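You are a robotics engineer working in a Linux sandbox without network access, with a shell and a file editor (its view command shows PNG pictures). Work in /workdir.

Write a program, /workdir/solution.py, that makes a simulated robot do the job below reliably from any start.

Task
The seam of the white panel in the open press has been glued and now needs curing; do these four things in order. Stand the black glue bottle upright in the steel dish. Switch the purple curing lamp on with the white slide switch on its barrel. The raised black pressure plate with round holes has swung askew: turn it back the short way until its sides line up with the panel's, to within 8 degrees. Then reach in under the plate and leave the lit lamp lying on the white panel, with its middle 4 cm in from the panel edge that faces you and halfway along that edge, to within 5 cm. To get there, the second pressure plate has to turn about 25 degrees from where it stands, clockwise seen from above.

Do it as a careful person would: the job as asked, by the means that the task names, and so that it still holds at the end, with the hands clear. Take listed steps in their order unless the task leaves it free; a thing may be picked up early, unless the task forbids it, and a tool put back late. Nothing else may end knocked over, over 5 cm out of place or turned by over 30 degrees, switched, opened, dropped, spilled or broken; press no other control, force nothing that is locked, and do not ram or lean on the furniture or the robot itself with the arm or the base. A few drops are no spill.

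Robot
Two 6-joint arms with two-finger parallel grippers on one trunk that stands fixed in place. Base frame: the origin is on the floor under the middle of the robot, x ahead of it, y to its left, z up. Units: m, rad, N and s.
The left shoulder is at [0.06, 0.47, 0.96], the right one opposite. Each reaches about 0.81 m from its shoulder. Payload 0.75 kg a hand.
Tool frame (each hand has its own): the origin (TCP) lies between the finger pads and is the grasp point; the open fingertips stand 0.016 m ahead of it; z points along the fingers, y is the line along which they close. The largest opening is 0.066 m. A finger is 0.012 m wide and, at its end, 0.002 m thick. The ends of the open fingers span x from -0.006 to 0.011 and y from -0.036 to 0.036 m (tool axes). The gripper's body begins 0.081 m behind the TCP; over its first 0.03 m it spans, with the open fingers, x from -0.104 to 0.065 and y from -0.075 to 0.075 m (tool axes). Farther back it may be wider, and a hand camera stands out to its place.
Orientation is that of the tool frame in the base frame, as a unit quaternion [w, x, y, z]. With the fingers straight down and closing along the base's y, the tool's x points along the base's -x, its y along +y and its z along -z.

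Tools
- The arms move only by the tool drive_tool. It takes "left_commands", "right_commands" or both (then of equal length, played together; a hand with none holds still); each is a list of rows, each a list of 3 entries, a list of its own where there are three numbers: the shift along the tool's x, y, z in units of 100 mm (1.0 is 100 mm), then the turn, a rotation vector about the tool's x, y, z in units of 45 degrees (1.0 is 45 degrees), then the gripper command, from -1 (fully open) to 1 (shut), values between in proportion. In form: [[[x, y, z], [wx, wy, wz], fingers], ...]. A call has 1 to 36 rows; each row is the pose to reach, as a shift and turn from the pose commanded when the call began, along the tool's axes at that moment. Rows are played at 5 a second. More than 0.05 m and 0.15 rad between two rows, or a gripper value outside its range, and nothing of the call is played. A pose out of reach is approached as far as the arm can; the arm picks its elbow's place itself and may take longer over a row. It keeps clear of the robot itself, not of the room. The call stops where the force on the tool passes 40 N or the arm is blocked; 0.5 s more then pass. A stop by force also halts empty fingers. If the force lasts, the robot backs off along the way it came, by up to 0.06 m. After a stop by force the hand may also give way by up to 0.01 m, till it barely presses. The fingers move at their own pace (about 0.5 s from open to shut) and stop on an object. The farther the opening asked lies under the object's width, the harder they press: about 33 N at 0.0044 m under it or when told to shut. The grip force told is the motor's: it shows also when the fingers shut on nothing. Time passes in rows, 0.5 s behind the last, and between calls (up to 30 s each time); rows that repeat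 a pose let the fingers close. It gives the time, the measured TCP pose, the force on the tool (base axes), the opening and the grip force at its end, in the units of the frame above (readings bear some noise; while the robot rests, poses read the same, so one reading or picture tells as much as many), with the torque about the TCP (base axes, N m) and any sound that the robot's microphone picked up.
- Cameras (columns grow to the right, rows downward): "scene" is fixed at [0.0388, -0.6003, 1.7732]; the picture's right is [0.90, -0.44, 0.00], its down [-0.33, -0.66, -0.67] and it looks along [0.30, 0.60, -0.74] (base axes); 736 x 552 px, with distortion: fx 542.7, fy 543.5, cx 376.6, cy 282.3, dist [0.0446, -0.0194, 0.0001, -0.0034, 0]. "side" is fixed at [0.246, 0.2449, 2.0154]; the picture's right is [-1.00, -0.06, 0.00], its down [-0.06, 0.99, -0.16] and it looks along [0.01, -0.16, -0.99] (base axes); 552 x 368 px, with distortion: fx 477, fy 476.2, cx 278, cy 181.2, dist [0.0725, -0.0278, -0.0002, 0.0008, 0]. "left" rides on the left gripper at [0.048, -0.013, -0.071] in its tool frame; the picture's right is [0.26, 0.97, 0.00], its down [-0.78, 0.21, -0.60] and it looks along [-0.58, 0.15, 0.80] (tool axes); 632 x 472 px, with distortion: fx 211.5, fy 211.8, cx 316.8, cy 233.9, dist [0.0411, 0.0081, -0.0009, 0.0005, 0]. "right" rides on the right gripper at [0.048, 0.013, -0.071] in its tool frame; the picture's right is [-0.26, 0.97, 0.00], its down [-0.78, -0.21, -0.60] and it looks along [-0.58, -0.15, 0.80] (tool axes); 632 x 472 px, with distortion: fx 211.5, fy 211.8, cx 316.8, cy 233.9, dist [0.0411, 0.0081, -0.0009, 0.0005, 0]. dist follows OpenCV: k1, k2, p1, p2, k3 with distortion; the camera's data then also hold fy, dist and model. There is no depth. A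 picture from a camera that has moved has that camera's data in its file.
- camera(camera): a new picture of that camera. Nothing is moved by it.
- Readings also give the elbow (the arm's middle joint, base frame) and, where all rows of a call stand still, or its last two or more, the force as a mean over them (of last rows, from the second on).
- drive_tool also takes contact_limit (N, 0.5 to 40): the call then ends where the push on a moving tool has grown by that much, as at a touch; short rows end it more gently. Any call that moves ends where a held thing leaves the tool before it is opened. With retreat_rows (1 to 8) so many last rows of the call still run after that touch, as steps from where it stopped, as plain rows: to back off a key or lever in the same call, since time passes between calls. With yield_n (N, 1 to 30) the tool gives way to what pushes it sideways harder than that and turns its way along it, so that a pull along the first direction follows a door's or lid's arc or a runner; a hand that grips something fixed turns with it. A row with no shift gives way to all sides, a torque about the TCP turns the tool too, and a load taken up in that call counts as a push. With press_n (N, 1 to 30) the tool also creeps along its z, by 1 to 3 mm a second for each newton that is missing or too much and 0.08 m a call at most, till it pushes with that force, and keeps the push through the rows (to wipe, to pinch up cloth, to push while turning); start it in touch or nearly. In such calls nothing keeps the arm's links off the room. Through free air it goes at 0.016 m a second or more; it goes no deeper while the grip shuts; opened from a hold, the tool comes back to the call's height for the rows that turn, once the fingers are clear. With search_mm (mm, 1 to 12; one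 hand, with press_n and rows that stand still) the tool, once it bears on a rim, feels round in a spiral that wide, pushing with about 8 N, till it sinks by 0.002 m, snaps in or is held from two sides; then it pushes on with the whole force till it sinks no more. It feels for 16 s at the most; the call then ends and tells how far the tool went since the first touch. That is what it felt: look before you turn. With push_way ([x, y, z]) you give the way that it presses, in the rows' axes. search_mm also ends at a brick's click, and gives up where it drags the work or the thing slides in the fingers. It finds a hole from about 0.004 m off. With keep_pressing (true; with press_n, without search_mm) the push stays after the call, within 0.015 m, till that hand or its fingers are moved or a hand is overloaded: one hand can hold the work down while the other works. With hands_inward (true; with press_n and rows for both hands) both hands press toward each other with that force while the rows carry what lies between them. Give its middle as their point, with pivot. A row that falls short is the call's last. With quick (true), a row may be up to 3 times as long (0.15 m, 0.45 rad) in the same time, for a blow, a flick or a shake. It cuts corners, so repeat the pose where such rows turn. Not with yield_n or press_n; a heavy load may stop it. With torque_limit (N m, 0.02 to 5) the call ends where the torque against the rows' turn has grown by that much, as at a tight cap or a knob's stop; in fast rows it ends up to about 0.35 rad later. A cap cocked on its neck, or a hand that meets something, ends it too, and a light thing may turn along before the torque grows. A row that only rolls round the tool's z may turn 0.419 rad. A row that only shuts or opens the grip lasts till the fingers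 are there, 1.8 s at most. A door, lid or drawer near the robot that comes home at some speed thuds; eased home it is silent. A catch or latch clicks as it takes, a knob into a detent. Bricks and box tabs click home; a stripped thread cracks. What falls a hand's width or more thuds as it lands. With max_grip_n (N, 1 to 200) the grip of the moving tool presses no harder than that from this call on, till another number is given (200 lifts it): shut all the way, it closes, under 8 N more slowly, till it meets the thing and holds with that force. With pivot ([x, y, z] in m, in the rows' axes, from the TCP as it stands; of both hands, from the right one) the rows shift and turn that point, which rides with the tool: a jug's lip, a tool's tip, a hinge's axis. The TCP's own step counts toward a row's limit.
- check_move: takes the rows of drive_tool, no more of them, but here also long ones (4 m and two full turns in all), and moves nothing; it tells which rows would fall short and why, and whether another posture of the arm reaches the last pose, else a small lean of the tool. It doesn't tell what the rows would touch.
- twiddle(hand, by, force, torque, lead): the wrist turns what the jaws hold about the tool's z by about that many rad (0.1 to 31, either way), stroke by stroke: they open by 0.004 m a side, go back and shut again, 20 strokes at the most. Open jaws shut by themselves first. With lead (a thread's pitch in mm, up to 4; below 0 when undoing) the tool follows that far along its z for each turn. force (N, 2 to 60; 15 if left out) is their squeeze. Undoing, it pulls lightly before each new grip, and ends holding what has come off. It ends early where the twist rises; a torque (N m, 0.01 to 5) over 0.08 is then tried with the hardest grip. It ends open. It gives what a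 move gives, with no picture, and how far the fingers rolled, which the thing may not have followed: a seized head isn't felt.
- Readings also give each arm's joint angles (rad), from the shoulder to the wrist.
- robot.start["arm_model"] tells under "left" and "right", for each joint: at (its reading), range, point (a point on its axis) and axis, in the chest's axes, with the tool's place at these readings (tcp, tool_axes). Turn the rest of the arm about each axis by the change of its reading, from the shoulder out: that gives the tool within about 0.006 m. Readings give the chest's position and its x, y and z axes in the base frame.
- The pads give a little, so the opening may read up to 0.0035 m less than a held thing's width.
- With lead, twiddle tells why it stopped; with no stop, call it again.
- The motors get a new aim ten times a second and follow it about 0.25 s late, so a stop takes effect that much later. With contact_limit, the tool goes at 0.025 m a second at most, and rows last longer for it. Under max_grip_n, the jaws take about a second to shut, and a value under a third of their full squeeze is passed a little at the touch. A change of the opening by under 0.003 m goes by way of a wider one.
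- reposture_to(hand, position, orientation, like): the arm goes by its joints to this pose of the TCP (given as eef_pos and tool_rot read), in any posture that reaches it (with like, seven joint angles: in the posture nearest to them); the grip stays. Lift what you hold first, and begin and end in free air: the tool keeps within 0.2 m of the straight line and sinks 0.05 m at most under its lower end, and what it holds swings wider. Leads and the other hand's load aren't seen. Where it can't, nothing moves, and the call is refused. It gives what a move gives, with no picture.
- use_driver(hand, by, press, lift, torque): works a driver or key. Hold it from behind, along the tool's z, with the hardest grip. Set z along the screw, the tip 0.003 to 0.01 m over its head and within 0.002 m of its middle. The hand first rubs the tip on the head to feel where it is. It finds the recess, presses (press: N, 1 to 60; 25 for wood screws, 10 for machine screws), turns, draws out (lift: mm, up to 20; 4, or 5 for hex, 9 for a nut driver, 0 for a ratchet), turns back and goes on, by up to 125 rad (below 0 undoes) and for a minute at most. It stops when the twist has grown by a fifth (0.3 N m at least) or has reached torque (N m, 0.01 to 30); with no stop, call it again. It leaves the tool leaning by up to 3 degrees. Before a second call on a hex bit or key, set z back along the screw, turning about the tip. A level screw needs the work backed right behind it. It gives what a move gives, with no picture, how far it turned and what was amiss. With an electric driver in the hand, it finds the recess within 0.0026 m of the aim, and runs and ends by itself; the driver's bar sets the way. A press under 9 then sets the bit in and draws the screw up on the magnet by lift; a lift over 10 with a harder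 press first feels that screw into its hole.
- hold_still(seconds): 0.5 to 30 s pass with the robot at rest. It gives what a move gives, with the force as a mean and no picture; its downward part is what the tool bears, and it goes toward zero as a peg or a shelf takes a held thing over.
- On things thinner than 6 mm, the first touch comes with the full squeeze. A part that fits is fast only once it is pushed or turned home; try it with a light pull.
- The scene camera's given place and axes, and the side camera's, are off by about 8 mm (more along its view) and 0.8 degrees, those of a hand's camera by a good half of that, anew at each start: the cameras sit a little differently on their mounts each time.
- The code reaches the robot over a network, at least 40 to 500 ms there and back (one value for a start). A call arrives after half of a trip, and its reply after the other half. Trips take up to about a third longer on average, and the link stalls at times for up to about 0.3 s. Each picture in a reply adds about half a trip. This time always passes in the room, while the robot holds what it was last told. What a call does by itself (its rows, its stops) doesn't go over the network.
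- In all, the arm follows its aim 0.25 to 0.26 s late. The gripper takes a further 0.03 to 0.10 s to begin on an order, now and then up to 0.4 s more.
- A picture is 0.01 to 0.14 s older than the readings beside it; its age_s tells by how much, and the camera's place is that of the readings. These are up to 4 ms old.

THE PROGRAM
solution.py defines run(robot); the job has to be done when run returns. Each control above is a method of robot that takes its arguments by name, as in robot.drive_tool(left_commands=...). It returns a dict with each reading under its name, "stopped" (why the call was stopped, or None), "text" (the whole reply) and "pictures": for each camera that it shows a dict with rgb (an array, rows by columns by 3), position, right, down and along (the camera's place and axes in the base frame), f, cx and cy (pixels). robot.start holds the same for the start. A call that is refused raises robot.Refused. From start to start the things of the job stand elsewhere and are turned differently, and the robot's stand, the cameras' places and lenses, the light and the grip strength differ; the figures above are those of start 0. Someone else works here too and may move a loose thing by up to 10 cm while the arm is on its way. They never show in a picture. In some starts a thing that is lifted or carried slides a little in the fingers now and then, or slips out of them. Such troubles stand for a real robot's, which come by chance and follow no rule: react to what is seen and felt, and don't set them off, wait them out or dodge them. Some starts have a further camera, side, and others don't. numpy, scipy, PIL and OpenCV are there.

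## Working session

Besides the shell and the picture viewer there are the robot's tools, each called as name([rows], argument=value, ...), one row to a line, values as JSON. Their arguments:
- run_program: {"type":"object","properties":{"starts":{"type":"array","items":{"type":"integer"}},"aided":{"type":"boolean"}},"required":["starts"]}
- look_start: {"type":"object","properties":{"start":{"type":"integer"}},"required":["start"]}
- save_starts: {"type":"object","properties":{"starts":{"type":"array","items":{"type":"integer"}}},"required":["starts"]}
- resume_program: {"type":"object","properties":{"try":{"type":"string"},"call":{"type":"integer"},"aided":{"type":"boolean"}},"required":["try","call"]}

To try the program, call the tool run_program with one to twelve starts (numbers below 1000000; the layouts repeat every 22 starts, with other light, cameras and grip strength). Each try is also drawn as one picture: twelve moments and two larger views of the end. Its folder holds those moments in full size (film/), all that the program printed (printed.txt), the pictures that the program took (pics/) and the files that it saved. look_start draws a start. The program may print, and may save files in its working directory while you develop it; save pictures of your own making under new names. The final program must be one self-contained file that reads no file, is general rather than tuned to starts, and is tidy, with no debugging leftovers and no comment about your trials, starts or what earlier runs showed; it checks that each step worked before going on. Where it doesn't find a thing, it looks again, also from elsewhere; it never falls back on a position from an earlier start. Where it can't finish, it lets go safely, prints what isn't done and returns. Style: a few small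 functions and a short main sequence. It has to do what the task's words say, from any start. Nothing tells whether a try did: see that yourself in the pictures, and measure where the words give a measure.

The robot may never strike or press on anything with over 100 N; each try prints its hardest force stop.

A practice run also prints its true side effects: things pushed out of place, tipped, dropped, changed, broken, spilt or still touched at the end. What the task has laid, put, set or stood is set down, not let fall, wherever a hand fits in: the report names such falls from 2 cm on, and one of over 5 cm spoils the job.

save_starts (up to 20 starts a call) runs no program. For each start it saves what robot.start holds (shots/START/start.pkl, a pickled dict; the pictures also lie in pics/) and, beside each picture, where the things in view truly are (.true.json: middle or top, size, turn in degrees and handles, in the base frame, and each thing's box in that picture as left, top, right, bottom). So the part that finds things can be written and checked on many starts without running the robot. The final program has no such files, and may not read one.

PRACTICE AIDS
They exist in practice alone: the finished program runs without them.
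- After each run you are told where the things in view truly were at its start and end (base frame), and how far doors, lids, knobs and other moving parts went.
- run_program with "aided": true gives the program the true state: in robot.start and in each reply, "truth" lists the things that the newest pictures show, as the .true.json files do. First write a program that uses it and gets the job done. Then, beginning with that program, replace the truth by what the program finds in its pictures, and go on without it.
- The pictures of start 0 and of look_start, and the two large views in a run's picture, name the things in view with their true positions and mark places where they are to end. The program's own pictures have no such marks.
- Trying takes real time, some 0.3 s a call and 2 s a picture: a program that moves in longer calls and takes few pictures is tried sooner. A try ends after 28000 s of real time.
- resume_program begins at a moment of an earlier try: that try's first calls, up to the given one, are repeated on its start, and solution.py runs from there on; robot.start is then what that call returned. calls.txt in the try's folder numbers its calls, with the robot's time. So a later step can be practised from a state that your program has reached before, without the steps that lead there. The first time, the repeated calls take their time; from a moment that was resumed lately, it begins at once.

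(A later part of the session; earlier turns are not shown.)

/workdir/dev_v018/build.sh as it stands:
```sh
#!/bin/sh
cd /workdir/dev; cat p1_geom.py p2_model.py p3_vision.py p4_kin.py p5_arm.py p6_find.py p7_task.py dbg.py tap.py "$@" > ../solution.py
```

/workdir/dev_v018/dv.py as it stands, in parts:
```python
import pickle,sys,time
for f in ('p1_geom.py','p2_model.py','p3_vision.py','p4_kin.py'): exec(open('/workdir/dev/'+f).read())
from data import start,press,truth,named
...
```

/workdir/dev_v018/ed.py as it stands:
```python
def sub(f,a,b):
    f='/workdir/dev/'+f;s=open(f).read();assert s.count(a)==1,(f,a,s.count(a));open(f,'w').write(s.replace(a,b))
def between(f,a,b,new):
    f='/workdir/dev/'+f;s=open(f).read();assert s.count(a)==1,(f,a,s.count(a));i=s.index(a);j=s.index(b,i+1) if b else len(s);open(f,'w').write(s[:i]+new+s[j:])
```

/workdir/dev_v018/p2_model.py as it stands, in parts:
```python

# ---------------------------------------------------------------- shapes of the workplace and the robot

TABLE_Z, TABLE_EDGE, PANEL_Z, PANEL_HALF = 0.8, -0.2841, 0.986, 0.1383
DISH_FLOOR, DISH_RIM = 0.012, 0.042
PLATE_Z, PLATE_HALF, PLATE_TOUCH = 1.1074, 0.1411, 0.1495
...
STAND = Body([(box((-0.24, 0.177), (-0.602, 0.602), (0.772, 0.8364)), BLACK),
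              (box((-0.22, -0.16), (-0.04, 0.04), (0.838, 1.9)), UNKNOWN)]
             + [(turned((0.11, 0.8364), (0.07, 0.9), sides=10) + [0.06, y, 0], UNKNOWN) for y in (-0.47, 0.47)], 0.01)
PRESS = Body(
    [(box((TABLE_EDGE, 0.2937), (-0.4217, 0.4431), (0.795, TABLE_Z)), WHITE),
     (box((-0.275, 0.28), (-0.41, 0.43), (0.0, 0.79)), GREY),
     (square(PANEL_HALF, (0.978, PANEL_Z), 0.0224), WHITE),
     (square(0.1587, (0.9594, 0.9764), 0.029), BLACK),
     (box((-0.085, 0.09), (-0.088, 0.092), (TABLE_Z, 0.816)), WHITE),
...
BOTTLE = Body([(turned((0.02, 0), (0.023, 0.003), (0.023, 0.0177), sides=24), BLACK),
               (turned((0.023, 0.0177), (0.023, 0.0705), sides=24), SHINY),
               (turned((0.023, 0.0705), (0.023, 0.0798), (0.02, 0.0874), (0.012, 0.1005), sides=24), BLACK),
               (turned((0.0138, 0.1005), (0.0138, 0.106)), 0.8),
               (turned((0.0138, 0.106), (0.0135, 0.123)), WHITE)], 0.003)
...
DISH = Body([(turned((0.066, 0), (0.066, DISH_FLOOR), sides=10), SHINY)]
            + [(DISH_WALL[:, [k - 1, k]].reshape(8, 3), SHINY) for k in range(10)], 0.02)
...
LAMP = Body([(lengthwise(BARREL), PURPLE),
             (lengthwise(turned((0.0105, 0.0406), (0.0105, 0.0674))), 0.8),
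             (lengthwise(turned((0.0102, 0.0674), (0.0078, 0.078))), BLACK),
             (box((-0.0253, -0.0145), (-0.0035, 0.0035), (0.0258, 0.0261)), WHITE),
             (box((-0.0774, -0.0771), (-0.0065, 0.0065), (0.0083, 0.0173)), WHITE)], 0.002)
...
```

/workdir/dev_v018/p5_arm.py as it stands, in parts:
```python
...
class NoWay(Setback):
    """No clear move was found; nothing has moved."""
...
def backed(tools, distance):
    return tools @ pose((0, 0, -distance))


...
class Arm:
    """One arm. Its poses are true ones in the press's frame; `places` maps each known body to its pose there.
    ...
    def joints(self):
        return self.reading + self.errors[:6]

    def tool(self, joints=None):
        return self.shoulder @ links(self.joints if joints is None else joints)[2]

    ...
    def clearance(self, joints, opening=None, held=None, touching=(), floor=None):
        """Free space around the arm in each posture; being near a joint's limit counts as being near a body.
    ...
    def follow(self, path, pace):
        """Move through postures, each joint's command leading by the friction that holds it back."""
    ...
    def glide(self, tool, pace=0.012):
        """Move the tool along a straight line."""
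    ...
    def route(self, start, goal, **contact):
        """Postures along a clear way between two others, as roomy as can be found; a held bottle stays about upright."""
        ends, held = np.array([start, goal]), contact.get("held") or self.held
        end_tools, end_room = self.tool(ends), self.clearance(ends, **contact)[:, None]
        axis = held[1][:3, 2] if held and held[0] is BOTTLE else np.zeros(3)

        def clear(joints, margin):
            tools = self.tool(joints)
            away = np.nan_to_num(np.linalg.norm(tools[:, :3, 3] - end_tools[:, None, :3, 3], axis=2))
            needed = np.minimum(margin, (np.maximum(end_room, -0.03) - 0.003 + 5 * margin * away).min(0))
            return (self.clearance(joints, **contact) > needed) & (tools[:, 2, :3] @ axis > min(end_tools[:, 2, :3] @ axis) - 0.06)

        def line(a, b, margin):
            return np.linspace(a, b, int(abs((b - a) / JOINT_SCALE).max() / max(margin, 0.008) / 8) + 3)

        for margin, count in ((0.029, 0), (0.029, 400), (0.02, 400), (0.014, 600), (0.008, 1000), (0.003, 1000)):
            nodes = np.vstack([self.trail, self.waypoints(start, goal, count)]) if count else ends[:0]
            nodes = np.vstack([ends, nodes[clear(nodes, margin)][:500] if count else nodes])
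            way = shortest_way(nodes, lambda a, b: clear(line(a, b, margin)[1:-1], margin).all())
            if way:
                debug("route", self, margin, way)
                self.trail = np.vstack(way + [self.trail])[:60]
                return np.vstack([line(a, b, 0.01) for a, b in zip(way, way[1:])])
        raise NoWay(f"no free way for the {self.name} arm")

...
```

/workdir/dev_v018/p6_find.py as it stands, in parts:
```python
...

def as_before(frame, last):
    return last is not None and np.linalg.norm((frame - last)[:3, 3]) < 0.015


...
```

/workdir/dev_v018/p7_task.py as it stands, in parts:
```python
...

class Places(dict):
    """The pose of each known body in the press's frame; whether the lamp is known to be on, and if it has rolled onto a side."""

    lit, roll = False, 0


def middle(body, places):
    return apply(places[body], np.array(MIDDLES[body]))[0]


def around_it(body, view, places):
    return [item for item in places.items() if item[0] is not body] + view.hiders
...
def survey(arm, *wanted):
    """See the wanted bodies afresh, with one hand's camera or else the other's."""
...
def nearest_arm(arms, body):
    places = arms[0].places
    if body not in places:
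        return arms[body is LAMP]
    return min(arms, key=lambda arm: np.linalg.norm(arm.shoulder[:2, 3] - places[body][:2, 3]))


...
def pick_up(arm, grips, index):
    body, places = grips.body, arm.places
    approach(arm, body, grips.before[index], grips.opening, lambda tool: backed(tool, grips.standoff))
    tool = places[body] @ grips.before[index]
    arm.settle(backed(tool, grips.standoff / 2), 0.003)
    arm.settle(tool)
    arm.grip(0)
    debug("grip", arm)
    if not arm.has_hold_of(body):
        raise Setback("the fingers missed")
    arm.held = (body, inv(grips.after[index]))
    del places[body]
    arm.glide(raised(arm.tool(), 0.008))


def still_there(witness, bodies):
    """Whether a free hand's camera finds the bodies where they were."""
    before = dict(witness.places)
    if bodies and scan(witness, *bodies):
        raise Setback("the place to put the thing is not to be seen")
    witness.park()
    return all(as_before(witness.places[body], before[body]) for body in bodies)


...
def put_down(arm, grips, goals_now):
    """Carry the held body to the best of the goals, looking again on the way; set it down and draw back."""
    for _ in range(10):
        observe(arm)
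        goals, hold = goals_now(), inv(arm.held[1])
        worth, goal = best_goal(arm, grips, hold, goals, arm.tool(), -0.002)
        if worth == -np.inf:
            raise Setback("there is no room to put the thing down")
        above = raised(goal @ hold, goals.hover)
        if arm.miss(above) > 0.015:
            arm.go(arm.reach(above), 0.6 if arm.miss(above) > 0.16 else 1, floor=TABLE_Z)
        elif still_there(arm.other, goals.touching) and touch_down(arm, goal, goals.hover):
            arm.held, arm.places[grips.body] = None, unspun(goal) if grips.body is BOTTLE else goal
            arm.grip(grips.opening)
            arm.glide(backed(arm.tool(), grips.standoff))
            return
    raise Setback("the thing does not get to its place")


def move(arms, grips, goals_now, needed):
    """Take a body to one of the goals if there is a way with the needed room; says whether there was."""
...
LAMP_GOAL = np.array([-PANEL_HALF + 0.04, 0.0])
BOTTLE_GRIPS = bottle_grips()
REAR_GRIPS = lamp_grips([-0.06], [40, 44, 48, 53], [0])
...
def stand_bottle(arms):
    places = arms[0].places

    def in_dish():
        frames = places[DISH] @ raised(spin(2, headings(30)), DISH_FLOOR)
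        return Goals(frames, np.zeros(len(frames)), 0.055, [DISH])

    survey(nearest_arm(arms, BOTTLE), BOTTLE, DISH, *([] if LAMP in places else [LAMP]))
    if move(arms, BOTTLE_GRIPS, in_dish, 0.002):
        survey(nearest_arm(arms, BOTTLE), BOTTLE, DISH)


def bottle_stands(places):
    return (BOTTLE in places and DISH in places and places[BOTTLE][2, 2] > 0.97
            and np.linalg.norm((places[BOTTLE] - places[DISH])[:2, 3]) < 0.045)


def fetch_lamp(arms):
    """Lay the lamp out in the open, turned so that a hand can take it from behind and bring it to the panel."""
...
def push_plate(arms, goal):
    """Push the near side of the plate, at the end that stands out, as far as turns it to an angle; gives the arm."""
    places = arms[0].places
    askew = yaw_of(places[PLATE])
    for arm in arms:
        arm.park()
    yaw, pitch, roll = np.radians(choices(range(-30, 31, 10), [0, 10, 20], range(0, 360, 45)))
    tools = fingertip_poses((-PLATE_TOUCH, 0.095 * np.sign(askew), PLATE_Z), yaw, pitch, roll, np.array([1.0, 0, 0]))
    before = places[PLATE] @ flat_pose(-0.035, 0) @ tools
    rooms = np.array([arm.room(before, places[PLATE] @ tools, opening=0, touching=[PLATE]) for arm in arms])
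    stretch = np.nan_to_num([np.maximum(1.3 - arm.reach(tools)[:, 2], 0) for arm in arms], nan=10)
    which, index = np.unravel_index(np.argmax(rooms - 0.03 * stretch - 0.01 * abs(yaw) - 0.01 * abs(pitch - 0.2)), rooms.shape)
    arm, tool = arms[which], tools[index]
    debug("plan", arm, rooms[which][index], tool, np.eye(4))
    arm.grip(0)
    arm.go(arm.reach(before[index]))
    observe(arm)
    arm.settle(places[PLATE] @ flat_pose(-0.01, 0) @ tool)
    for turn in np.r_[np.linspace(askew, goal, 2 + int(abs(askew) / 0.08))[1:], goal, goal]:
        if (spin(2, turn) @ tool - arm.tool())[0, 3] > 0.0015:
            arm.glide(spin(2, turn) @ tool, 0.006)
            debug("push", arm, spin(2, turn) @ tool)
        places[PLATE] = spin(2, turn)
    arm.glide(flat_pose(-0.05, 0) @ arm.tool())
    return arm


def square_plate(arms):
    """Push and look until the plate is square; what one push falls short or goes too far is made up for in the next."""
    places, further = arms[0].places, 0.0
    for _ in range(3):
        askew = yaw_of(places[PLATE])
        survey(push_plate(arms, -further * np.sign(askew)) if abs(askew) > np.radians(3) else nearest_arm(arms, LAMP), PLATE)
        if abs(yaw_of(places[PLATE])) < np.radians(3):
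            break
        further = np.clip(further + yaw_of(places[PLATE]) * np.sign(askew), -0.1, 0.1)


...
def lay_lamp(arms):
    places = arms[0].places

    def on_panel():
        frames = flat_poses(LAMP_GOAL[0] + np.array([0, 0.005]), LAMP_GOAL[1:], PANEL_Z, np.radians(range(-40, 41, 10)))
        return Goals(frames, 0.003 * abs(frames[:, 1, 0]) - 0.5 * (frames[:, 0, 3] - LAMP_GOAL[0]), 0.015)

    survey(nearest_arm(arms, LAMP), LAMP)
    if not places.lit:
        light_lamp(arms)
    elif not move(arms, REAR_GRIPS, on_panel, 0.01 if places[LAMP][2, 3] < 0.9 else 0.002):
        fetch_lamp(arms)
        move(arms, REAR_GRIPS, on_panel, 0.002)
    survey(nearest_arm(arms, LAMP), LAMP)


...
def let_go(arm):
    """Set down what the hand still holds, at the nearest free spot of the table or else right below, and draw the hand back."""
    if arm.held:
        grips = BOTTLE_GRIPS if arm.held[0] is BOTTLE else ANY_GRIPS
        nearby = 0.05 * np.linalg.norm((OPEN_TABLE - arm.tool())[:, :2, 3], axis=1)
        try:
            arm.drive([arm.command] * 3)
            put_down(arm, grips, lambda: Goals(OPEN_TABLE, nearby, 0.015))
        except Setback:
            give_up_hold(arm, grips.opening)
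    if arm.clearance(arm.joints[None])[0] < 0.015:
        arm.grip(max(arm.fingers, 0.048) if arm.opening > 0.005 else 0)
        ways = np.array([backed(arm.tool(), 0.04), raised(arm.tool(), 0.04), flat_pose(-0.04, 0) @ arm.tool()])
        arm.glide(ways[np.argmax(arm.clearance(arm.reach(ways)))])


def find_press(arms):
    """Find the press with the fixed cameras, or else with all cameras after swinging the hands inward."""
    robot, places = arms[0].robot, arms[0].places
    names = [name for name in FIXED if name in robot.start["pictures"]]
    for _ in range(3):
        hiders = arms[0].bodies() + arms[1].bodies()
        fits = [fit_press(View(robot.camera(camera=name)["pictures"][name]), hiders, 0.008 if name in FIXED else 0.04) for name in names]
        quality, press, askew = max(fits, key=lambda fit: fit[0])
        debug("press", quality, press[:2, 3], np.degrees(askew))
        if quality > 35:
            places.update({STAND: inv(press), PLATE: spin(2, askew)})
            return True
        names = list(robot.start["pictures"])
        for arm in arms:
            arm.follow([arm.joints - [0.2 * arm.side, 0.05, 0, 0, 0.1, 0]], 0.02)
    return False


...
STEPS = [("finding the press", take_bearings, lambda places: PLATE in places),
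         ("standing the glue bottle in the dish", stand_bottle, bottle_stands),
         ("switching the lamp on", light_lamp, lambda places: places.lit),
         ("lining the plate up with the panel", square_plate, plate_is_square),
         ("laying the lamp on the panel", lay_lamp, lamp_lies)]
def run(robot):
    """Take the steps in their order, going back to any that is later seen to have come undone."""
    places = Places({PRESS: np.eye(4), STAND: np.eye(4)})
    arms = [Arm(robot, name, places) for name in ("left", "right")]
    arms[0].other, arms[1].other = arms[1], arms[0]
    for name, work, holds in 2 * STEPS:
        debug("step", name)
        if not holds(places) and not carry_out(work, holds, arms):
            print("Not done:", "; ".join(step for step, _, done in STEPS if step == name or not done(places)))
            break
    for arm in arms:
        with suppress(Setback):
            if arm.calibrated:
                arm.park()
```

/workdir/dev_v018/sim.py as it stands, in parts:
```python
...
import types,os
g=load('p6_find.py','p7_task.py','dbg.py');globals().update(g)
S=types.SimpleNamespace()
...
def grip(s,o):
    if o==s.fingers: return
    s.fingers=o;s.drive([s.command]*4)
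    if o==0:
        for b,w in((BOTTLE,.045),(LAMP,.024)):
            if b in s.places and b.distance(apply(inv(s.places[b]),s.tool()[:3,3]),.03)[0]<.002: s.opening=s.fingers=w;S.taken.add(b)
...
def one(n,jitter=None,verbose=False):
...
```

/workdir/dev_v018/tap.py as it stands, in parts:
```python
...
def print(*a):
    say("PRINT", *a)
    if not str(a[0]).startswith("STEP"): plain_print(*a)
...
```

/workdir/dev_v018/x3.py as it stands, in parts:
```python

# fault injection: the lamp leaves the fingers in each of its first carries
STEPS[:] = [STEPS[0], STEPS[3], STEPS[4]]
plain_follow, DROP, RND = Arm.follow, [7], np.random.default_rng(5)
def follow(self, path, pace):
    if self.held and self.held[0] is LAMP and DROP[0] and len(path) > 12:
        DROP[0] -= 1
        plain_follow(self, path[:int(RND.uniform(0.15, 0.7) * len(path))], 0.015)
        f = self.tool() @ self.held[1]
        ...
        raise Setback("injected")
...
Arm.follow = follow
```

View /workdir/m0.png

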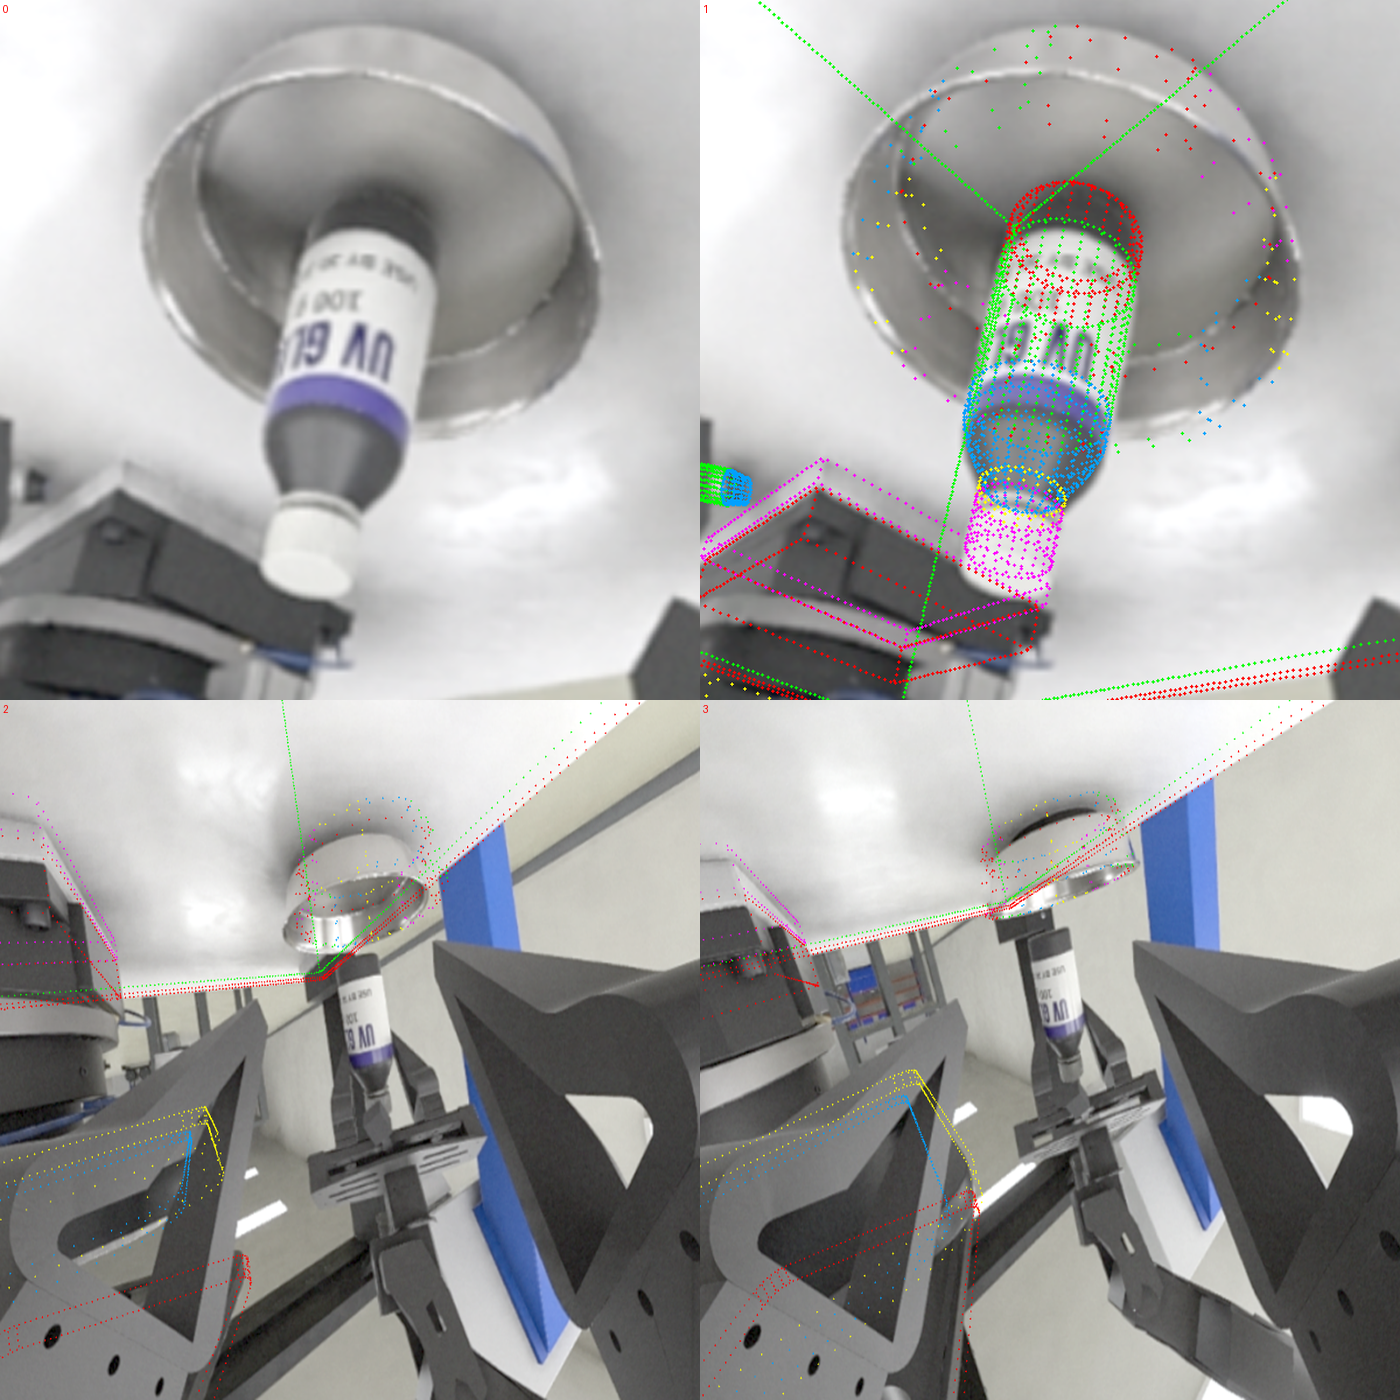

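```bash
cd /workdir/runs; for d in 018_*; do echo $d $(grep "^roll\|^switch" $d/say.txt | awk '/^switch/{printf "| ";next} $4!="nan"{printf "%s ",$4}'); done; f(){ grep -v "^    \|^settle\|seen plate\|^roll\|^route" $1/say.txt | sed 's/  */ /g' | awk '/^ seen/{printf "%s",$0;next}{printf "\n%s",$0}' | cut -c1-190; }; f 018_start38 | grep -v "^right_\|^left_" | sed -n '6,34p' | sed 's/seen lamp[^s]*//'
```

```text
018_start22 0.18 0.05 0.05 0.17 | 0.91 | | 0.92 0.81 0.88 0.93 1.0 0.99
018_start23 0.16 0.16 0.23 0.16 0.07 0.15 0.06 0.01 0.09 0.09 0.11 | 0.98 | | 0.98
018_start24 0.13 0.29 0.09 0.06 | 0.96 | | 0.94 0.98 0.98 0.99 0.98
018_start25 0.12 0.03 0.06 0.01 0.11 0.1 | 0.93 | | 0.92 0.93 0.74 0.93 0.98 0.97
018_start26 0.06 0.01 0.03 0.03 0.05 0.07 0.11 | 0.94 | | 0.89 0.99 0.99
018_start28 0.17 0.3 0.18 0.2 0.16 0.13 0.57 0.1 0.22 0.08 | 0.91 | | 0.92 0.99 0.99
018_start30 0.07 0.24 0.22 0.07 0.09 | 0.93 | | 1.0 1.0 0.99
018_start33 0.22 0.05 0.18 0.15 0.15 0.08 | 0.92 | | 0.95 0.99 0.99
018_start38 0.13 0.01 0.09 0.13 0.05 | 0.93 | | 0.98 1.0 0.98
018_start39 0.11 0.18 0.09 | 0.96 | | 0.96 1.0 0.98 0.94 0.96
PRINT STEP standing the glue bottle in the dish
look 2 l [-0.208 0.205 1.062] [-38. 65. 1.] d 2.6 0.5 237 0.76 seen dish [-0.218 0.26 0.8 ] 0.0 1.0 seen bottle [-0.127 0.134 0.802] 0.0 1.0
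plan left 18 [-0.127 0.134 0.876] [-80. 32. -0.] to [-0.218 0.26 0.812] -12
look 3 l [-0.21 0.192 0.968] [-96. 44. -16.] d 1.5 0.3 216 0.78 seen bottle [-0.128 0.135 0.804] 0.0 1.0
look 4 l [-0.133 0.187 0.908] [-79. 32. 1.] d 2.7 0.4 174 0.74 seen bottle [-0.126 0.134 0.802] 0.0 1.0
grip 0.0441
look 5 l [-0.127 0.133 0.876] [-80. 33. -1.] d 0.7 0.1 105 0.83
hand [98.0, 98.0] [1.4, -0.2, -1.4, 0.1, -1.5, -0.2]
STOPPED t: 41.5
PRINT Setback: the left arm was stopped: stopped in row 11 (left hand): the held thing left the tool; the commanded pose is now the measured one.
look 6 l [-0.082 0.214 0.972] [-69. 25. 19.] d 1.9 0.2 190 0.81
look 7 l [-0.071 0.291 0.967] [-80. 50. -0.] d 2.1 0.3 245 0.74 seen bottle [-0.078 0.206 0.802] 0.0 1.0
look 8 l [-0.237 0.367 0.971] [-80. 50. 0.] d 0.7 0.1 205 0.9 seen dish [-0.218 0.262 0.8 ] 0.0 1.0 seen bottle [-0.078 0.208 0.802] 0.0 1.0
plan left 37 [-0.078 0.208 0.876] [-70. 48. -0.] to [-0.218 0.262 0.812] -24
look 9 l [-0.14 0.305 0.953] [-74. 48. 1.] d 1.0 0.2 251 0.77 seen dish [-0.218 0.262 0.8 ] 0.0 1.0 seen bottle [-0.078 0.207 0.802] 0.0 1.0
look 10 l [-0.093 0.245 0.921] [-70. 48. 0.] d 0.8 0.3 245 0.85 seen bottle [-0.078 0.206 0.801] 0.0 1.0
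grip 0.0437
look 11 l [-0.08 0.205 0.876] [-70. 49. -1.] d 0.6 0.1 68 0.93
hand [88.7, 88.6] [1.9, -0.3, -3.2, -0.1, -1.3, 0.1] 
look 12 l [-0.136 0.231 0.956] [-77. 46. 7.] d 0.9 0.5 168 0.79
hand [124.3, 124.3] [0.0, 0.0, -0.0, 0.0, 0.0, -0.1]
look 13 l [-0.217 0.259 0.942] [-94. 49. 1.] d 0.7 0.2 136 0.89
hand [108.8, 108.8] [-0.0, 0.1, 0.1, -0.0, 0.1, -0.1]
look 14 r [-0.271 0.126 0.989] [56. 52. -2.] d 18.8 1.2 72 0.54 seen dish [-0.218 0.262 0.8 ] 0.0 1.0
down [ 2.5 -1.3 4.4] 12
look 15 l [-0.215 0.258 0.889] [-94. 49. 0.] d 0.8 0.2 76 0.8
hand [92.4, 92.4] [0.0, -0.0, -0.0, 0.0, -0.2, 0.0] seen dish [-0.222 0.26 0.8 ] 0.0 1.0
look 16 l [-0.202 0.341 0.979] [-100. 50. 1.] d 0.3 0.1 205 0.83 seen dish [-0.222 0.262 0.8 ] 0.0 1.0 seen bottle [-0.214 0.262 0.815] 0.0 1.0
PRINT STEP switching the lamp on
```

```bash
cd /workdir/dev; export OMP_NUM_THREADS=1 OPENBLAS_NUM_THREADS=1; cat > e1.py <<'E'
from ed import *
between('p7_task.py','class Places(dict):','def middle','''class Places(dict):
    """The pose of each known body in the press's frame, and what else is known of the things."""

    def __init__(self):
        super().__init__({PRESS: np.eye(4), STAND: np.eye(4)})
        self.set_down = set()  # bodies that last left a hand on purpose
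        self.lit = False  # whether the lamp's switch has been seen on, and not doubted since
        self.roll = 0  # quarter turns that would bring the lamp's switch to the top


''')
sub('p7_task.py','places = Places({PRESS: np.eye(4), STAND: np.eye(4)})','places = Places()')
sub('p7_task.py','''    del places[body]
''','''    del places[body]
    places.set_down.discard(body)
''')
sub('p7_task.py','''            arm.grip(grips.opening)
            arm.glide(backed(arm.tool(), grips.standoff))
''','''            arm.places.set_down.add(grips.body)
            arm.grip(grips.opening)
            arm.glide(backed(arm.tool(), grips.standoff))
''')
sub('p7_task.py','if move(arms, BOTTLE_GRIPS, in_dish, 0.002):','if not bottle_stands(places) and move(arms, BOTTLE_GRIPS, in_dish, 0.002):')
sub('p7_task.py','return (BOTTLE in places and DISH in places and','return (BOTTLE in places.set_down and')
between('p7_task.py','    elif not move(arms, REAR_GRIPS, on_panel','# -------','''    elif not lamp_lies(places):
        if not move(arms, REAR_GRIPS, on_panel, 0.01 if places[LAMP][2, 3] < 0.9 else 0.002):
            fetch_lamp(arms)
            move(arms, REAR_GRIPS, on_panel, 0.002)
        survey(nearest_arm(arms, LAMP), LAMP)


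def lamp_lies(places):
    return (LAMP in places.set_down and abs(places[LAMP][2, 3] - PANEL_Z) < 0.012
            and np.linalg.norm(places[LAMP][:2, 3] - LAMP_GOAL) < 0.035)


''')
sub('p7_task.py','as_before(witness.places[body], before[body])','as_before(witness.places[body], before[body], 0.022)')
sub('p6_find.py','''def as_before(frame, last):
    return last is not None and np.linalg.norm((frame - last)[:3, 3]) < 0.015''','''def as_before(frame, last, within=0.015):
    return last is not None and np.linalg.norm((frame - last)[:3, 3]) < within''')
sub('p2_model.py','DISH_FLOOR, DISH_RIM = 0.012, 0.042','DISH_FLOOR, DISH_RIM = 0.014, 0.042')
E
python3 e1.py; timeout 500 python3 sim.py 0 16 | cut -c1-200; python3 -c "import pyflakes" ; python3 -c "import pycodestyle"; python3 -V; awk '{ if (length>120) c++; if (length>130) d++; if (length>140) e++ } END {print c,d,e}' p[1-7]*.py
```

```text
0 11s rows 786 | | l37   | r20  | l30  | r21   r16   | | | | |
16 12s rows 848 | | (014) l17    | l-1000 r-3  r30 | l30  | r9   | | | | |
Python 3.13.15
54 20 3Traceback (most recent call last):
  File "<string>", line 1, in <module>
    import pyflakes
ModuleNotFoundError: No module named 'pyflakes'
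Traceback (most recent call last):
  File "<string>", line 1, in <module>
    import pycodestyle
ModuleNotFoundError: No module named 'pycodestyle'
```

```bash
cd /workdir/dev; export OMP_NUM_THREADS=1 OPENBLAS_NUM_THREADS=1; cat > e1.py <<'E'
from ed import *
sub('p5_arm.py','''        ends, held = np.array([start, goal]), contact.get("held") or self.held
''','''        ends, held = np.array([start, goal]), contact.get("held") or self.held
        if np.isnan(ends).any():
            raise NoWay(f"out of the {self.name} arm's reach")
''')
sub('p7_task.py','''    arm, tool = arms[which], tools[index]
''','''    if rooms[which, index] < 0.005:
        raise NoWay("no way to reach the plate")
    arm, tool = arms[which], tools[index]
''')
sub('p7_task.py','    if arm.clearance(arm.joints[None])[0] < 0.015:','    if arm.calibrated and arm.clearance(arm.joints[None])[0] < 0.015:')
sub('p7_task.py','''    for _ in range(3):
        hiders =''','''    for swing in (1, 1, -2):
        hiders =''')
sub('p7_task.py','arm.follow([arm.joints - [0.2 * arm.side, 0.05, 0, 0, 0.1, 0]], 0.02)','arm.follow([arm.joints - swing * np.array([0.2 * arm.side, 0.05, 0, 0, 0.1, 0])], 0.02)')
sub('x3.py','Arm.follow, [7], np.random.default_rng(5)','Arm.follow, [4], np.random.default_rng(7)')
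sub('x3.py','STEPS[:] = [STEPS[0], STEPS[3], STEPS[4]]\n','')
E
python3 e1.py; ./build.sh x3.py
```

```text
(no output)
```

run_program(starts=[0,4,9,15], aided=true)

```text
start 0: the program ran to its end; ended at 543 s after 300 calls; force stops 0; side effects: none; picture: runs/019_start0/film.png
truly, at the start (base frame, m): glue bottle middle [0.302, 0.158, 0.861], turned -55.0 degrees; kitting dish middle [0.42, 0.308, 0.821], turned 135.0 degrees; curing lamp switch middle [0.314, -0.14, 0.83], slid to 0.0 (shut 0.0, open 0.008); second pressure plate middle [0.504, -0.007, 1.109], turned to 25.0 degrees (shut 0.0, open 360.0); curing lamp middle [0.322, -0.14, 0.813], turned 178.0 degrees; finished cover panel middle [0.504, -0.007, 0.981], turned 0.0 degrees; second full-turn button middle [0.532, 0.469, 1.223], slid to -0.0 (shut 0.0, open 0.004); second speed switch middle [0.54, 0.554, 1.227], turned to 90.0 degrees (shut 0.0, open 90.0); lid middle [0.302, 0.158, 0.918], turned -55.0 degrees; second front lifting shoe middle [0.504, -0.147, 0.968], slid to -0.0 (shut 0.0, open 0.022); second back lifting shoe middle [0.504, 0.133, 0.968], slid to -0.0 (shut 0.0, open 0.022)
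truly, at the end (base frame, m): glue bottle middle [0.427, 0.308, 0.875], turned -20.0 degrees; kitting dish middle [0.42, 0.308, 0.821], turned 135.0 degrees; curing lamp switch middle [0.427, -0.006, 1.016], slid to 0.008 (shut 0.0, open 0.008); second pressure plate middle [0.504, -0.007, 1.109], turned to 0.8 degrees (shut 0.0, open 360.0); curing lamp middle [0.411, -0.007, 0.999], turned 1.0 degrees; finished cover panel middle [0.504, -0.007, 0.981], turned 0.0 degrees; lid middle [0.427, 0.308, 0.932], turned -20.0 degrees; second full-turn button middle [0.532, 0.469, 1.223], slid to -0.0 (shut 0.0, open 0.004); second speed switch middle [0.54, 0.554, 1.227], turned to 90.0 degrees (shut 0.0, open 90.0); second front lifting shoe middle [0.504, -0.147, 0.968], slid to -0.0 (shut 0.0, open 0.022); second back lifting shoe middle [0.504, 0.133, 0.968], slid to -0.0 (shut 0.0, open 0.022); second left lifting shoe middle [0.364, -0.007, 0.968], slid to -0.0 (shut 0.0, open 0.022); second press ram middle [0.502, -0.007, 1.217], slid to 0.11 (shut -0.008, open 0.11)
truly, parts that move: curing lamp switch slides from 0 (shut) to 8 (open) mm: 0 at the start, 0 to 8 on the way, 8 at the end; second pressure plate turns from 0 (shut) to 360 (open) degrees: 25 at the start, 0.8 to 25 on the way, 0.8 at the end; second full-turn button slides from 0 (shut) to 4 (open) mm: -0 at the start, -0 to -0 on the way, -0 at the end; second speed switch turns from 0 (shut) to 90 (open) degrees: 90 at the start, 90 to 90 on the way, 90 at the end; second front lifting shoe slides from 0 (shut) to 22 (open) mm: -0 at the start, -0 to -0 on the way, -0 at the end; second back lifting shoe slides from 0 (shut) to 22 (open) mm: -0 at the start, -0 to -0 on the way, -0 at the end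; second left lifting shoe slides from 0 (shut) to 22 (open) mm: -0 at the start, -0 to -0 on the way, -0 at the end; second press ram slides from -8 (shut) to 110 (open) mm: 110 at the start, 110 to 110 on the way, 110 at the end
Setback: the thing is not in front of the hand.
DROP [-0.22 -0.21  0.87] [-20. -16.] [[0.28, -0.211, 0.813], [0.283, -0.188, 0.813]]
Setback: injected.
DROP [-0.22 -0.2   0.81] [13. -9.] [[0.28, -0.206, 0.813], [0.295, -0.188, 0.813]]
Setback: injected.
DROP [-0.23 -0.25  0.81] [10. -9.] [[0.274, -0.258, 0.814], [0.292, -0.245, 0.815]]
Setback: injected.
DROP [-0.23 -0.25  0.8 ] [-0. -8.] [[0.274, -0.259, 0.813], [0.292, -0.244, 0.813]]

start 4: the program ran to its end; ended at 1099 s after 431 calls; force stops 0; side effects: uv lamp tipped; uv lamp was dropped, not set down; picture: runs/019_start4/film.png
truly, at the start (base frame, m): glue bottle middle [0.282, 0.119, 0.861], turned -72.0 degrees; kitting dish middle [0.44, 0.221, 0.821], turned 156.0 degrees; curing lamp switch middle [0.349, -0.088, 0.83], slid to 0.0 (shut 0.0, open 0.008); second pressure plate middle [0.504, -0.007, 1.109], turned to 25.0 degrees (shut 0.0, open 360.0); curing lamp middle [0.354, -0.081, 0.813], turned -126.0 degrees; finished cover panel middle [0.504, -0.007, 0.981], turned 0.0 degrees; lid middle [0.282, 0.119, 0.918], turned -72.0 degrees; second front lifting shoe middle [0.504, -0.147, 0.968], slid to -0.0 (shut 0.0, open 0.022); second back lifting shoe middle [0.504, 0.133, 0.968], slid to -0.0 (shut 0.0, open 0.022)
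truly, at the end (base frame, m): glue bottle middle [0.44, 0.218, 0.875], turned -71.0 degrees; kitting dish middle [0.44, 0.221, 0.821], turned 156.0 degrees; curing lamp switch middle [0.438, -0.205, 0.872], slid to 0.008 (shut 0.0, open 0.008); second pressure plate middle [0.504, -0.007, 1.109], turned to 1.6 degrees (shut 0.0, open 360.0); curing lamp middle [0.422, -0.215, 0.859], turned -25.0 degrees; finished cover panel middle [0.504, -0.007, 0.981], turned 0.0 degrees; lid middle [0.44, 0.218, 0.932], turned -71.0 degrees; second front lifting shoe middle [0.504, -0.147, 0.968], slid to -0.0 (shut 0.0, open 0.022); second back lifting shoe middle [0.504, 0.133, 0.968], slid to -0.0 (shut 0.0, open 0.022); second left lifting shoe middle [0.364, -0.007, 0.968], slid to -0.0 (shut 0.0, open 0.022); second press ram middle [0.502, -0.007, 1.217], slid to 0.11 (shut -0.008, open 0.11)
truly, parts that move: curing lamp switch slides from 0 (shut) to 8 (open) mm: 0 at the start, 0 to 8 on the way, 8 at the end; second pressure plate turns from 0 (shut) to 360 (open) degrees: 25 at the start, 1.6 to 25 on the way, 1.6 at the end; second front lifting shoe slides from 0 (shut) to 22 (open) mm: -0 at the start, -0 to -0 on the way, -0 at the end; second back lifting shoe slides from 0 (shut) to 22 (open) mm: -0 at the start, -0 to -0 on the way, -0 at the end; second left lifting shoe slides from 0 (shut) to 22 (open) mm: -0 at the start, -0 to -0 on the way, -0 at the end; second press ram slides from -8 (shut) to 110 (open) mm: 110 at the start, 110 to 110 on the way, 110 at the end; second turntable turns from 0 (shut) to 360 (open) degrees: 0 at the start, 0 to 0 on the way, -0 at the end
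Setback: the thing has been moved.
DROP [-0.21 -0.26  0.84] [-12. -18.] [[0.278, -0.267, 0.813], [0.273, -0.252, 0.83]]
Setback: injected.
DROP [-0.25 -0.26  1.02] [ 44. -32.] [[0.422, -0.215, 0.859], [0.438, -0.205, 0.872]]
Setback: injected.
Setback: a thing is nowhere to be seen.
Setback: a thing is nowhere to be seen.
Setback: a thing is nowhere to be seen.
Setback: a thing is nowhere to be seen.
Setback: a thing is nowhere to be seen.
Setback: a thing is nowhere to be seen.
Setback: a thing is nowhere to be seen.
Setback: a thing is nowhere to be seen.
Not done: laying the lamp on the panel

start 9: the program ran to its end; ended at 486 s after 255 calls; force stops 0; side effects: none; picture: runs/019_start9/film.png
truly, at the start (base frame, m): glue bottle middle [0.25, 0.035, 0.861], turned 86.0 degrees; kitting dish middle [0.354, 0.173, 0.821], turned -103.0 degrees; curing lamp switch middle [0.332, -0.181, 0.83], slid to 0.0 (shut 0.0, open 0.008); second pressure plate middle [0.504, -0.207, 1.109], turned to 25.0 degrees (shut 0.0, open 360.0); curing lamp middle [0.324, -0.18, 0.813], turned -6.0 degrees; finished cover panel middle [0.504, -0.207, 0.981], turned 0.0 degrees; second zero button middle [0.532, 0.439, 1.223], slid to -0.0 (shut 0.0, open 0.004); second speed switch middle [0.54, 0.354, 1.227], turned to 90.0 degrees (shut 0.0, open 90.0); second front lifting shoe middle [0.504, -0.347, 0.968], slid to -0.0 (shut 0.0, open 0.022); second full-turn button middle [0.532, 0.269, 1.223], slid to -0.0 (shut 0.0, open 0.004); second left lifting shoe middle [0.364, -0.207, 0.968], slid to -0.0 (shut 0.0, open 0.022); second press ram middle [0.502, -0.207, 1.217], slid to 0.11 (shut -0.008, open 0.11); second turntable middle [0.504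, -0.207, 0.944], turned to 0.0 degrees (shut 0.0, open 360.0)
truly, at the end (base frame, m): glue bottle middle [0.351, 0.174, 0.875], turned 109.0 degrees; kitting dish middle [0.354, 0.173, 0.821], turned -103.0 degrees; curing lamp switch middle [0.424, -0.203, 1.016], slid to 0.008 (shut 0.0, open 0.008); second pressure plate middle [0.504, -0.207, 1.109], turned to 1.3 degrees (shut 0.0, open 360.0); curing lamp middle [0.408, -0.203, 0.999], turned 1.0 degrees; finished cover panel middle [0.504, -0.207, 0.981], turned 0.0 degrees; second left lifting shoe middle [0.364, -0.207, 0.968], slid to -0.0 (shut 0.0, open 0.022); second speed switch middle [0.54, 0.354, 1.227], turned to 90.0 degrees (shut 0.0, open 90.0); second full-turn button middle [0.532, 0.269, 1.223], slid to -0.0 (shut 0.0, open 0.004); second press ram middle [0.502, -0.207, 1.217], slid to 0.11 (shut -0.008, open 0.11); second zero button middle [0.532, 0.439, 1.223], slid to -0.0 (shut 0.0, open 0.004); lid middle [0.351, 0.174, 0.932], turned 109.0 degrees; second front lifting shoe middle [0.504, -0.347, 0.968], slid to -0.0 (shut 0.0, open 0.022); second turntable middle [0.504, -0.207, 0.944], turned to 0.0 degrees (shut 0.0, open 360.0); second back lifting shoe middle [0.504, -0.067, 0.968], slid to -0.0 (shut 0.0, open 0.022)
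truly, parts that move: curing lamp switch slides from 0 (shut) to 8 (open) mm: 0 at the start, 0 to 8 on the way, 8 at the end; second pressure plate turns from 0 (shut) to 360 (open) degrees: 25 at the start, 0.9 to 25 on the way, 1.3 at the end; second zero button slides from 0 (shut) to 4 (open) mm: -0 at the start, -0 to -0 on the way, -0 at the end; second speed switch turns from 0 (shut) to 90 (open) degrees: 90 at the start, 90 to 90 on the way, 90 at the end; second front lifting shoe slides from 0 (shut) to 22 (open) mm: -0 at the start, -0 to -0 on the way, -0 at the end; second full-turn button slides from 0 (shut) to 4 (open) mm: -0 at the start, -0 to -0 on the way, -0 at the end; second left lifting shoe slides from 0 (shut) to 22 (open) mm: -0 at the start, -0 to -0 on the way, -0 at the end; second press ram slides from -8 (shut) to 110 (open) mm: 110 at the start, 110 to 110 on the way, 110 at the end
DROP [-0.23 -0.12  0.87] [18. 18.] [[0.244, -0.344, 0.813], [0.241, -0.362, 0.813]]
Setback: injected.
DROP [-0.23 -0.16  0.82] [ -5. -32.] [[0.272, -0.369, 0.813], [0.274, -0.387, 0.813]]
Setback: injected.
DROP [-0.23 -0.17  0.81] [  1. -29.] [[0.272, -0.37, 0.813], [0.278, -0.388, 0.813]]
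Setback: injected.
DROP [-0.23 -0.19  0.81] [ -2. -20.] [[0.274, -0.389, 0.813], [0.275, -0.407, 0.813]]

start 15: the program ran to its end; ended at 635 s after 362 calls; force stops 0; side effects: none; picture: runs/019_start15/film.png
truly, at the start (base frame, m): glue bottle middle [0.247, 0.172, 0.861], turned -144.0 degrees; kitting dish middle [0.416, 0.306, 0.821], turned 103.0 degrees; curing lamp switch middle [0.304, -0.088, 0.83], slid to 0.0 (shut 0.0, open 0.008); second pressure plate middle [0.504, -0.007, 1.109], turned to 25.0 degrees (shut 0.0, open 360.0); curing lamp middle [0.31, -0.093, 0.813], turned 140.0 degrees; finished cover panel middle [0.504, -0.007, 0.981], turned 0.0 degrees; lid middle [0.247, 0.172, 0.918], turned -144.0 degrees; second front lifting shoe middle [0.504, -0.147, 0.968], slid to -0.0 (shut 0.0, open 0.022); second back lifting shoe middle [0.504, 0.133, 0.968], slid to -0.0 (shut 0.0, open 0.022)
truly, at the end (base frame, m): glue bottle middle [0.412, 0.303, 0.875], turned -84.0 degrees; kitting dish middle [0.416, 0.306, 0.821], turned 103.0 degrees; curing lamp switch middle [0.423, -0.004, 1.016], slid to 0.008 (shut 0.0, open 0.008); second pressure plate middle [0.504, -0.007, 1.109], turned to 1.5 degrees (shut 0.0, open 360.0); curing lamp middle [0.407, -0.004, 0.999], turned 0.0 degrees; finished cover panel middle [0.504, -0.007, 0.981], turned 0.0 degrees; lid middle [0.412, 0.303, 0.932], turned -84.0 degrees; second front lifting shoe middle [0.504, -0.147, 0.968], slid to -0.0 (shut 0.0, open 0.022); second back lifting shoe middle [0.504, 0.133, 0.968], slid to -0.0 (shut 0.0, open 0.022); second left lifting shoe middle [0.364, -0.007, 0.968], slid to -0.0 (shut 0.0, open 0.022); second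 press ram middle [0.502, -0.007, 1.217], slid to 0.11 (shut -0.008, open 0.11)
truly, parts that move: curing lamp switch slides from 0 (shut) to 8 (open) mm: 0 at the start, 0 to 8 on the way, 8 at the end; second pressure plate turns from 0 (shut) to 360 (open) degrees: 25 at the start, 1.5 to 25 on the way, 1.5 at the end; second front lifting shoe slides from 0 (shut) to 22 (open) mm: -0 at the start, -0 to -0 on the way, -0 at the end; second back lifting shoe slides from 0 (shut) to 22 (open) mm: -0 at the start, -0 to -0 on the way, -0 at the end; second left lifting shoe slides from 0 (shut) to 22 (open) mm: -0 at the start, -0 to -0 on the way, -0 at the end; second press ram slides from -8 (shut) to 110 (open) mm: 110 at the start, 110 to 110 on the way, 110 at the end; second turntable turns from 0 (shut) to 360 (open) degrees: 0 at the start, 0 to 0 on the way, -0 at the end; second right lifting shoe slides from 0 (shut) to 22 (open) mm: -0 at the start, -0 to -0 on the way, -0 at the end
DROP [-0.23 -0.22  0.84] [-1. -6.] [[0.268, -0.232, 0.813], [0.256, -0.222, 0.83]]
Setback: injected.
DROP [-0.23 -0.24  0.81] [ 0. -0.] [[0.273, -0.25, 0.813], [0.266, -0.235, 0.83]]
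Setback: injected.
DROP [-0.15 -0.28  1.  ] [ 3. -0.] [[0.36, -0.277, 0.813], [0.351, -0.256, 0.813]]
Setback: injected.
DROP [-0.17 -0.28  0.8 ] [ 3. -0.] [[0.337, -0.283, 0.813], [0.33, -0.261, 0.813]]
Setback: injected.
Setback: the thing is not in front of the hand.
```

```bash
cd /workdir/dev; export OMP_NUM_THREADS=1 OPENBLAS_NUM_THREADS=1; cat > sim2.py <<'E'
# carries in the offline sim: length, tilt, height, nearness to the edge
from sim import *
pf=Arm.follow;C=[]
def follow(s,path,pace):
    if s.held and len(path)>10:
        F=s.tool(np.array(path))@s.held[1];C.append((s.held[0] is LAMP,F))
    elif not s.held and C and C[-1] is not None: C.append(None)
    pf(s,path,pace)
Arm.follow=follow
import io,contextlib
for n in map(int,sys.argv[1:]):
    del C[:]
    with contextlib.redirect_stdout(io.StringIO()) as o: one(n)
    out=[];cur=[]
    for c in C+[None]:
        if c is None:
            if cur:
                F=np.vstack([f for _,f in cur]);P=F[:,:3,3]
                out.append(f"{'L' if cur[0][0] else 'B'} len{np.linalg.norm(np.diff(P,axis=0),axis=1).sum():.2f} tilt{np.degrees(np.arccos(F[:,2,2].min().clip(-1,1))):.0f} z{P[:,2].max():.2f} x{P[:,0].min():.3f}")
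            cur=[]
        else: cur.append(c)
    print(n,o.getvalue().split()[1],' | '.join(out),'Setback' in o.getvalue() or '',flush=True)
E
(timeout 570 python3 sim2.py 0 1 2 3 4 5 6 7 8 9 10 > s1.txt 2>&1 &  timeout 570 python3 sim2.py 11 12 13 14 15 16 17 18 19 20 21 > s2.txt 2>&1; wait); cat s1.txt s2.txt
```

```text
0 9s B len0.22 tilt5 z0.88 x-0.202 | L len0.41 tilt40 z0.98 x-0.243 | L len0.44 tilt17 z1.02 x-0.230 
1 12s B len0.32 tilt8 z0.89 x-0.192 | L len0.48 tilt68 z0.99 x-0.243 | L len0.48 tilt8 z1.03 x-0.235 
2 14s B len0.30 tilt11 z0.89 x-0.198 | L len0.47 tilt51 z0.92 x-0.232 | L len0.76 tilt40 z1.08 x-0.245 
3 11s B len0.33 tilt16 z0.89 x-0.230 | L len0.32 tilt15 z0.89 x-0.251 | L len0.70 tilt24 z1.08 x-0.230 
4 14s B len0.28 tilt5 z0.88 x-0.241 | L len0.63 tilt62 z0.98 x-0.233 | L len0.41 tilt4 z1.02 x-0.237 
5 8s B len0.32 tilt8 z0.88 x-0.233 | L len0.11 tilt5 z0.82 x-0.230 | L len0.49 tilt3 z1.02 x-0.238 
6 11s B len0.26 tilt5 z0.88 x-0.108 | L len1.02 tilt70 z1.17 x-0.247 | L len0.42 tilt13 z1.04 x-0.247 
7 9s B len0.26 tilt9 z0.88 x-0.114 | L len0.12 tilt1 z0.82 x-0.255 | L len0.42 tilt2 z1.02 x-0.230 
8 11s B len0.15 tilt8 z0.89 x-0.262 | L len0.11 tilt7 z0.82 x-0.232 | L len0.50 tilt9 z1.04 x-0.230 
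9 18s B len0.23 tilt10 z0.88 x-0.254 | L len0.65 tilt55 z0.99 x-0.253 | L len0.64 tilt68 z1.04 x-0.259 
10 17s B len0.28 tilt4 z0.87 x-0.188 | L len0.24 tilt6 z0.82 x-0.263 | L len0.61 tilt23 z1.05 x-0.230 
11 11s B len0.28 tilt5 z0.88 x-0.139 | L len0.06 tilt1 z0.82 x-0.210 | L len0.49 tilt6 z1.04 x-0.245 
12 11s B len0.28 tilt3 z0.89 x-0.238 | L len0.44 tilt59 z0.98 x-0.245 | L len0.40 tilt10 z1.03 x-0.241 
13 14s B len0.29 tilt7 z0.88 x-0.182 | L len0.65 tilt29 z0.87 x-0.250 | L len0.36 tilt2 z1.02 x-0.240 
14 10s B len0.23 tilt6 z0.88 x-0.230 | L len0.44 tilt54 z0.95 x-0.249 | L len0.37 tilt6 z1.02 x-0.230 
15 10s B len0.25 tilt7 z0.89 x-0.257 | L len0.98 tilt83 z1.14 x-0.237 | L len0.43 tilt5 z1.02 x-0.230 
16 9s B len0.36 tilt12 z0.90 x-0.219 | L len0.24 tilt2 z0.82 x-0.210 | L len0.54 tilt16 z1.02 x-0.217 
17 11s B len0.12 tilt8 z0.89 x-0.257 | L len0.70 tilt74 z1.11 x-0.245 | L len0.42 tilt6 z1.03 x-0.230 
18 7s B len0.36 tilt7 z0.88 x-0.220 | L len0.42 tilt7 z1.02 x-0.223 
19 8s B len0.36 tilt9 z0.88 x-0.258 | L len0.38 tilt5 z1.02 x-0.263 
20 13s B len0.19 tilt4 z0.87 x-0.100 | L len0.24 tilt8 z0.82 x-0.252 | L len0.41 tilt6 z1.03 x-0.234 
21 10s B len0.32 tilt10 z0.89 x-0.233 | L len0.15 tilt6 z0.84 x-0.238 | L len0.45 tilt10 z1.04 x-0.235 
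```

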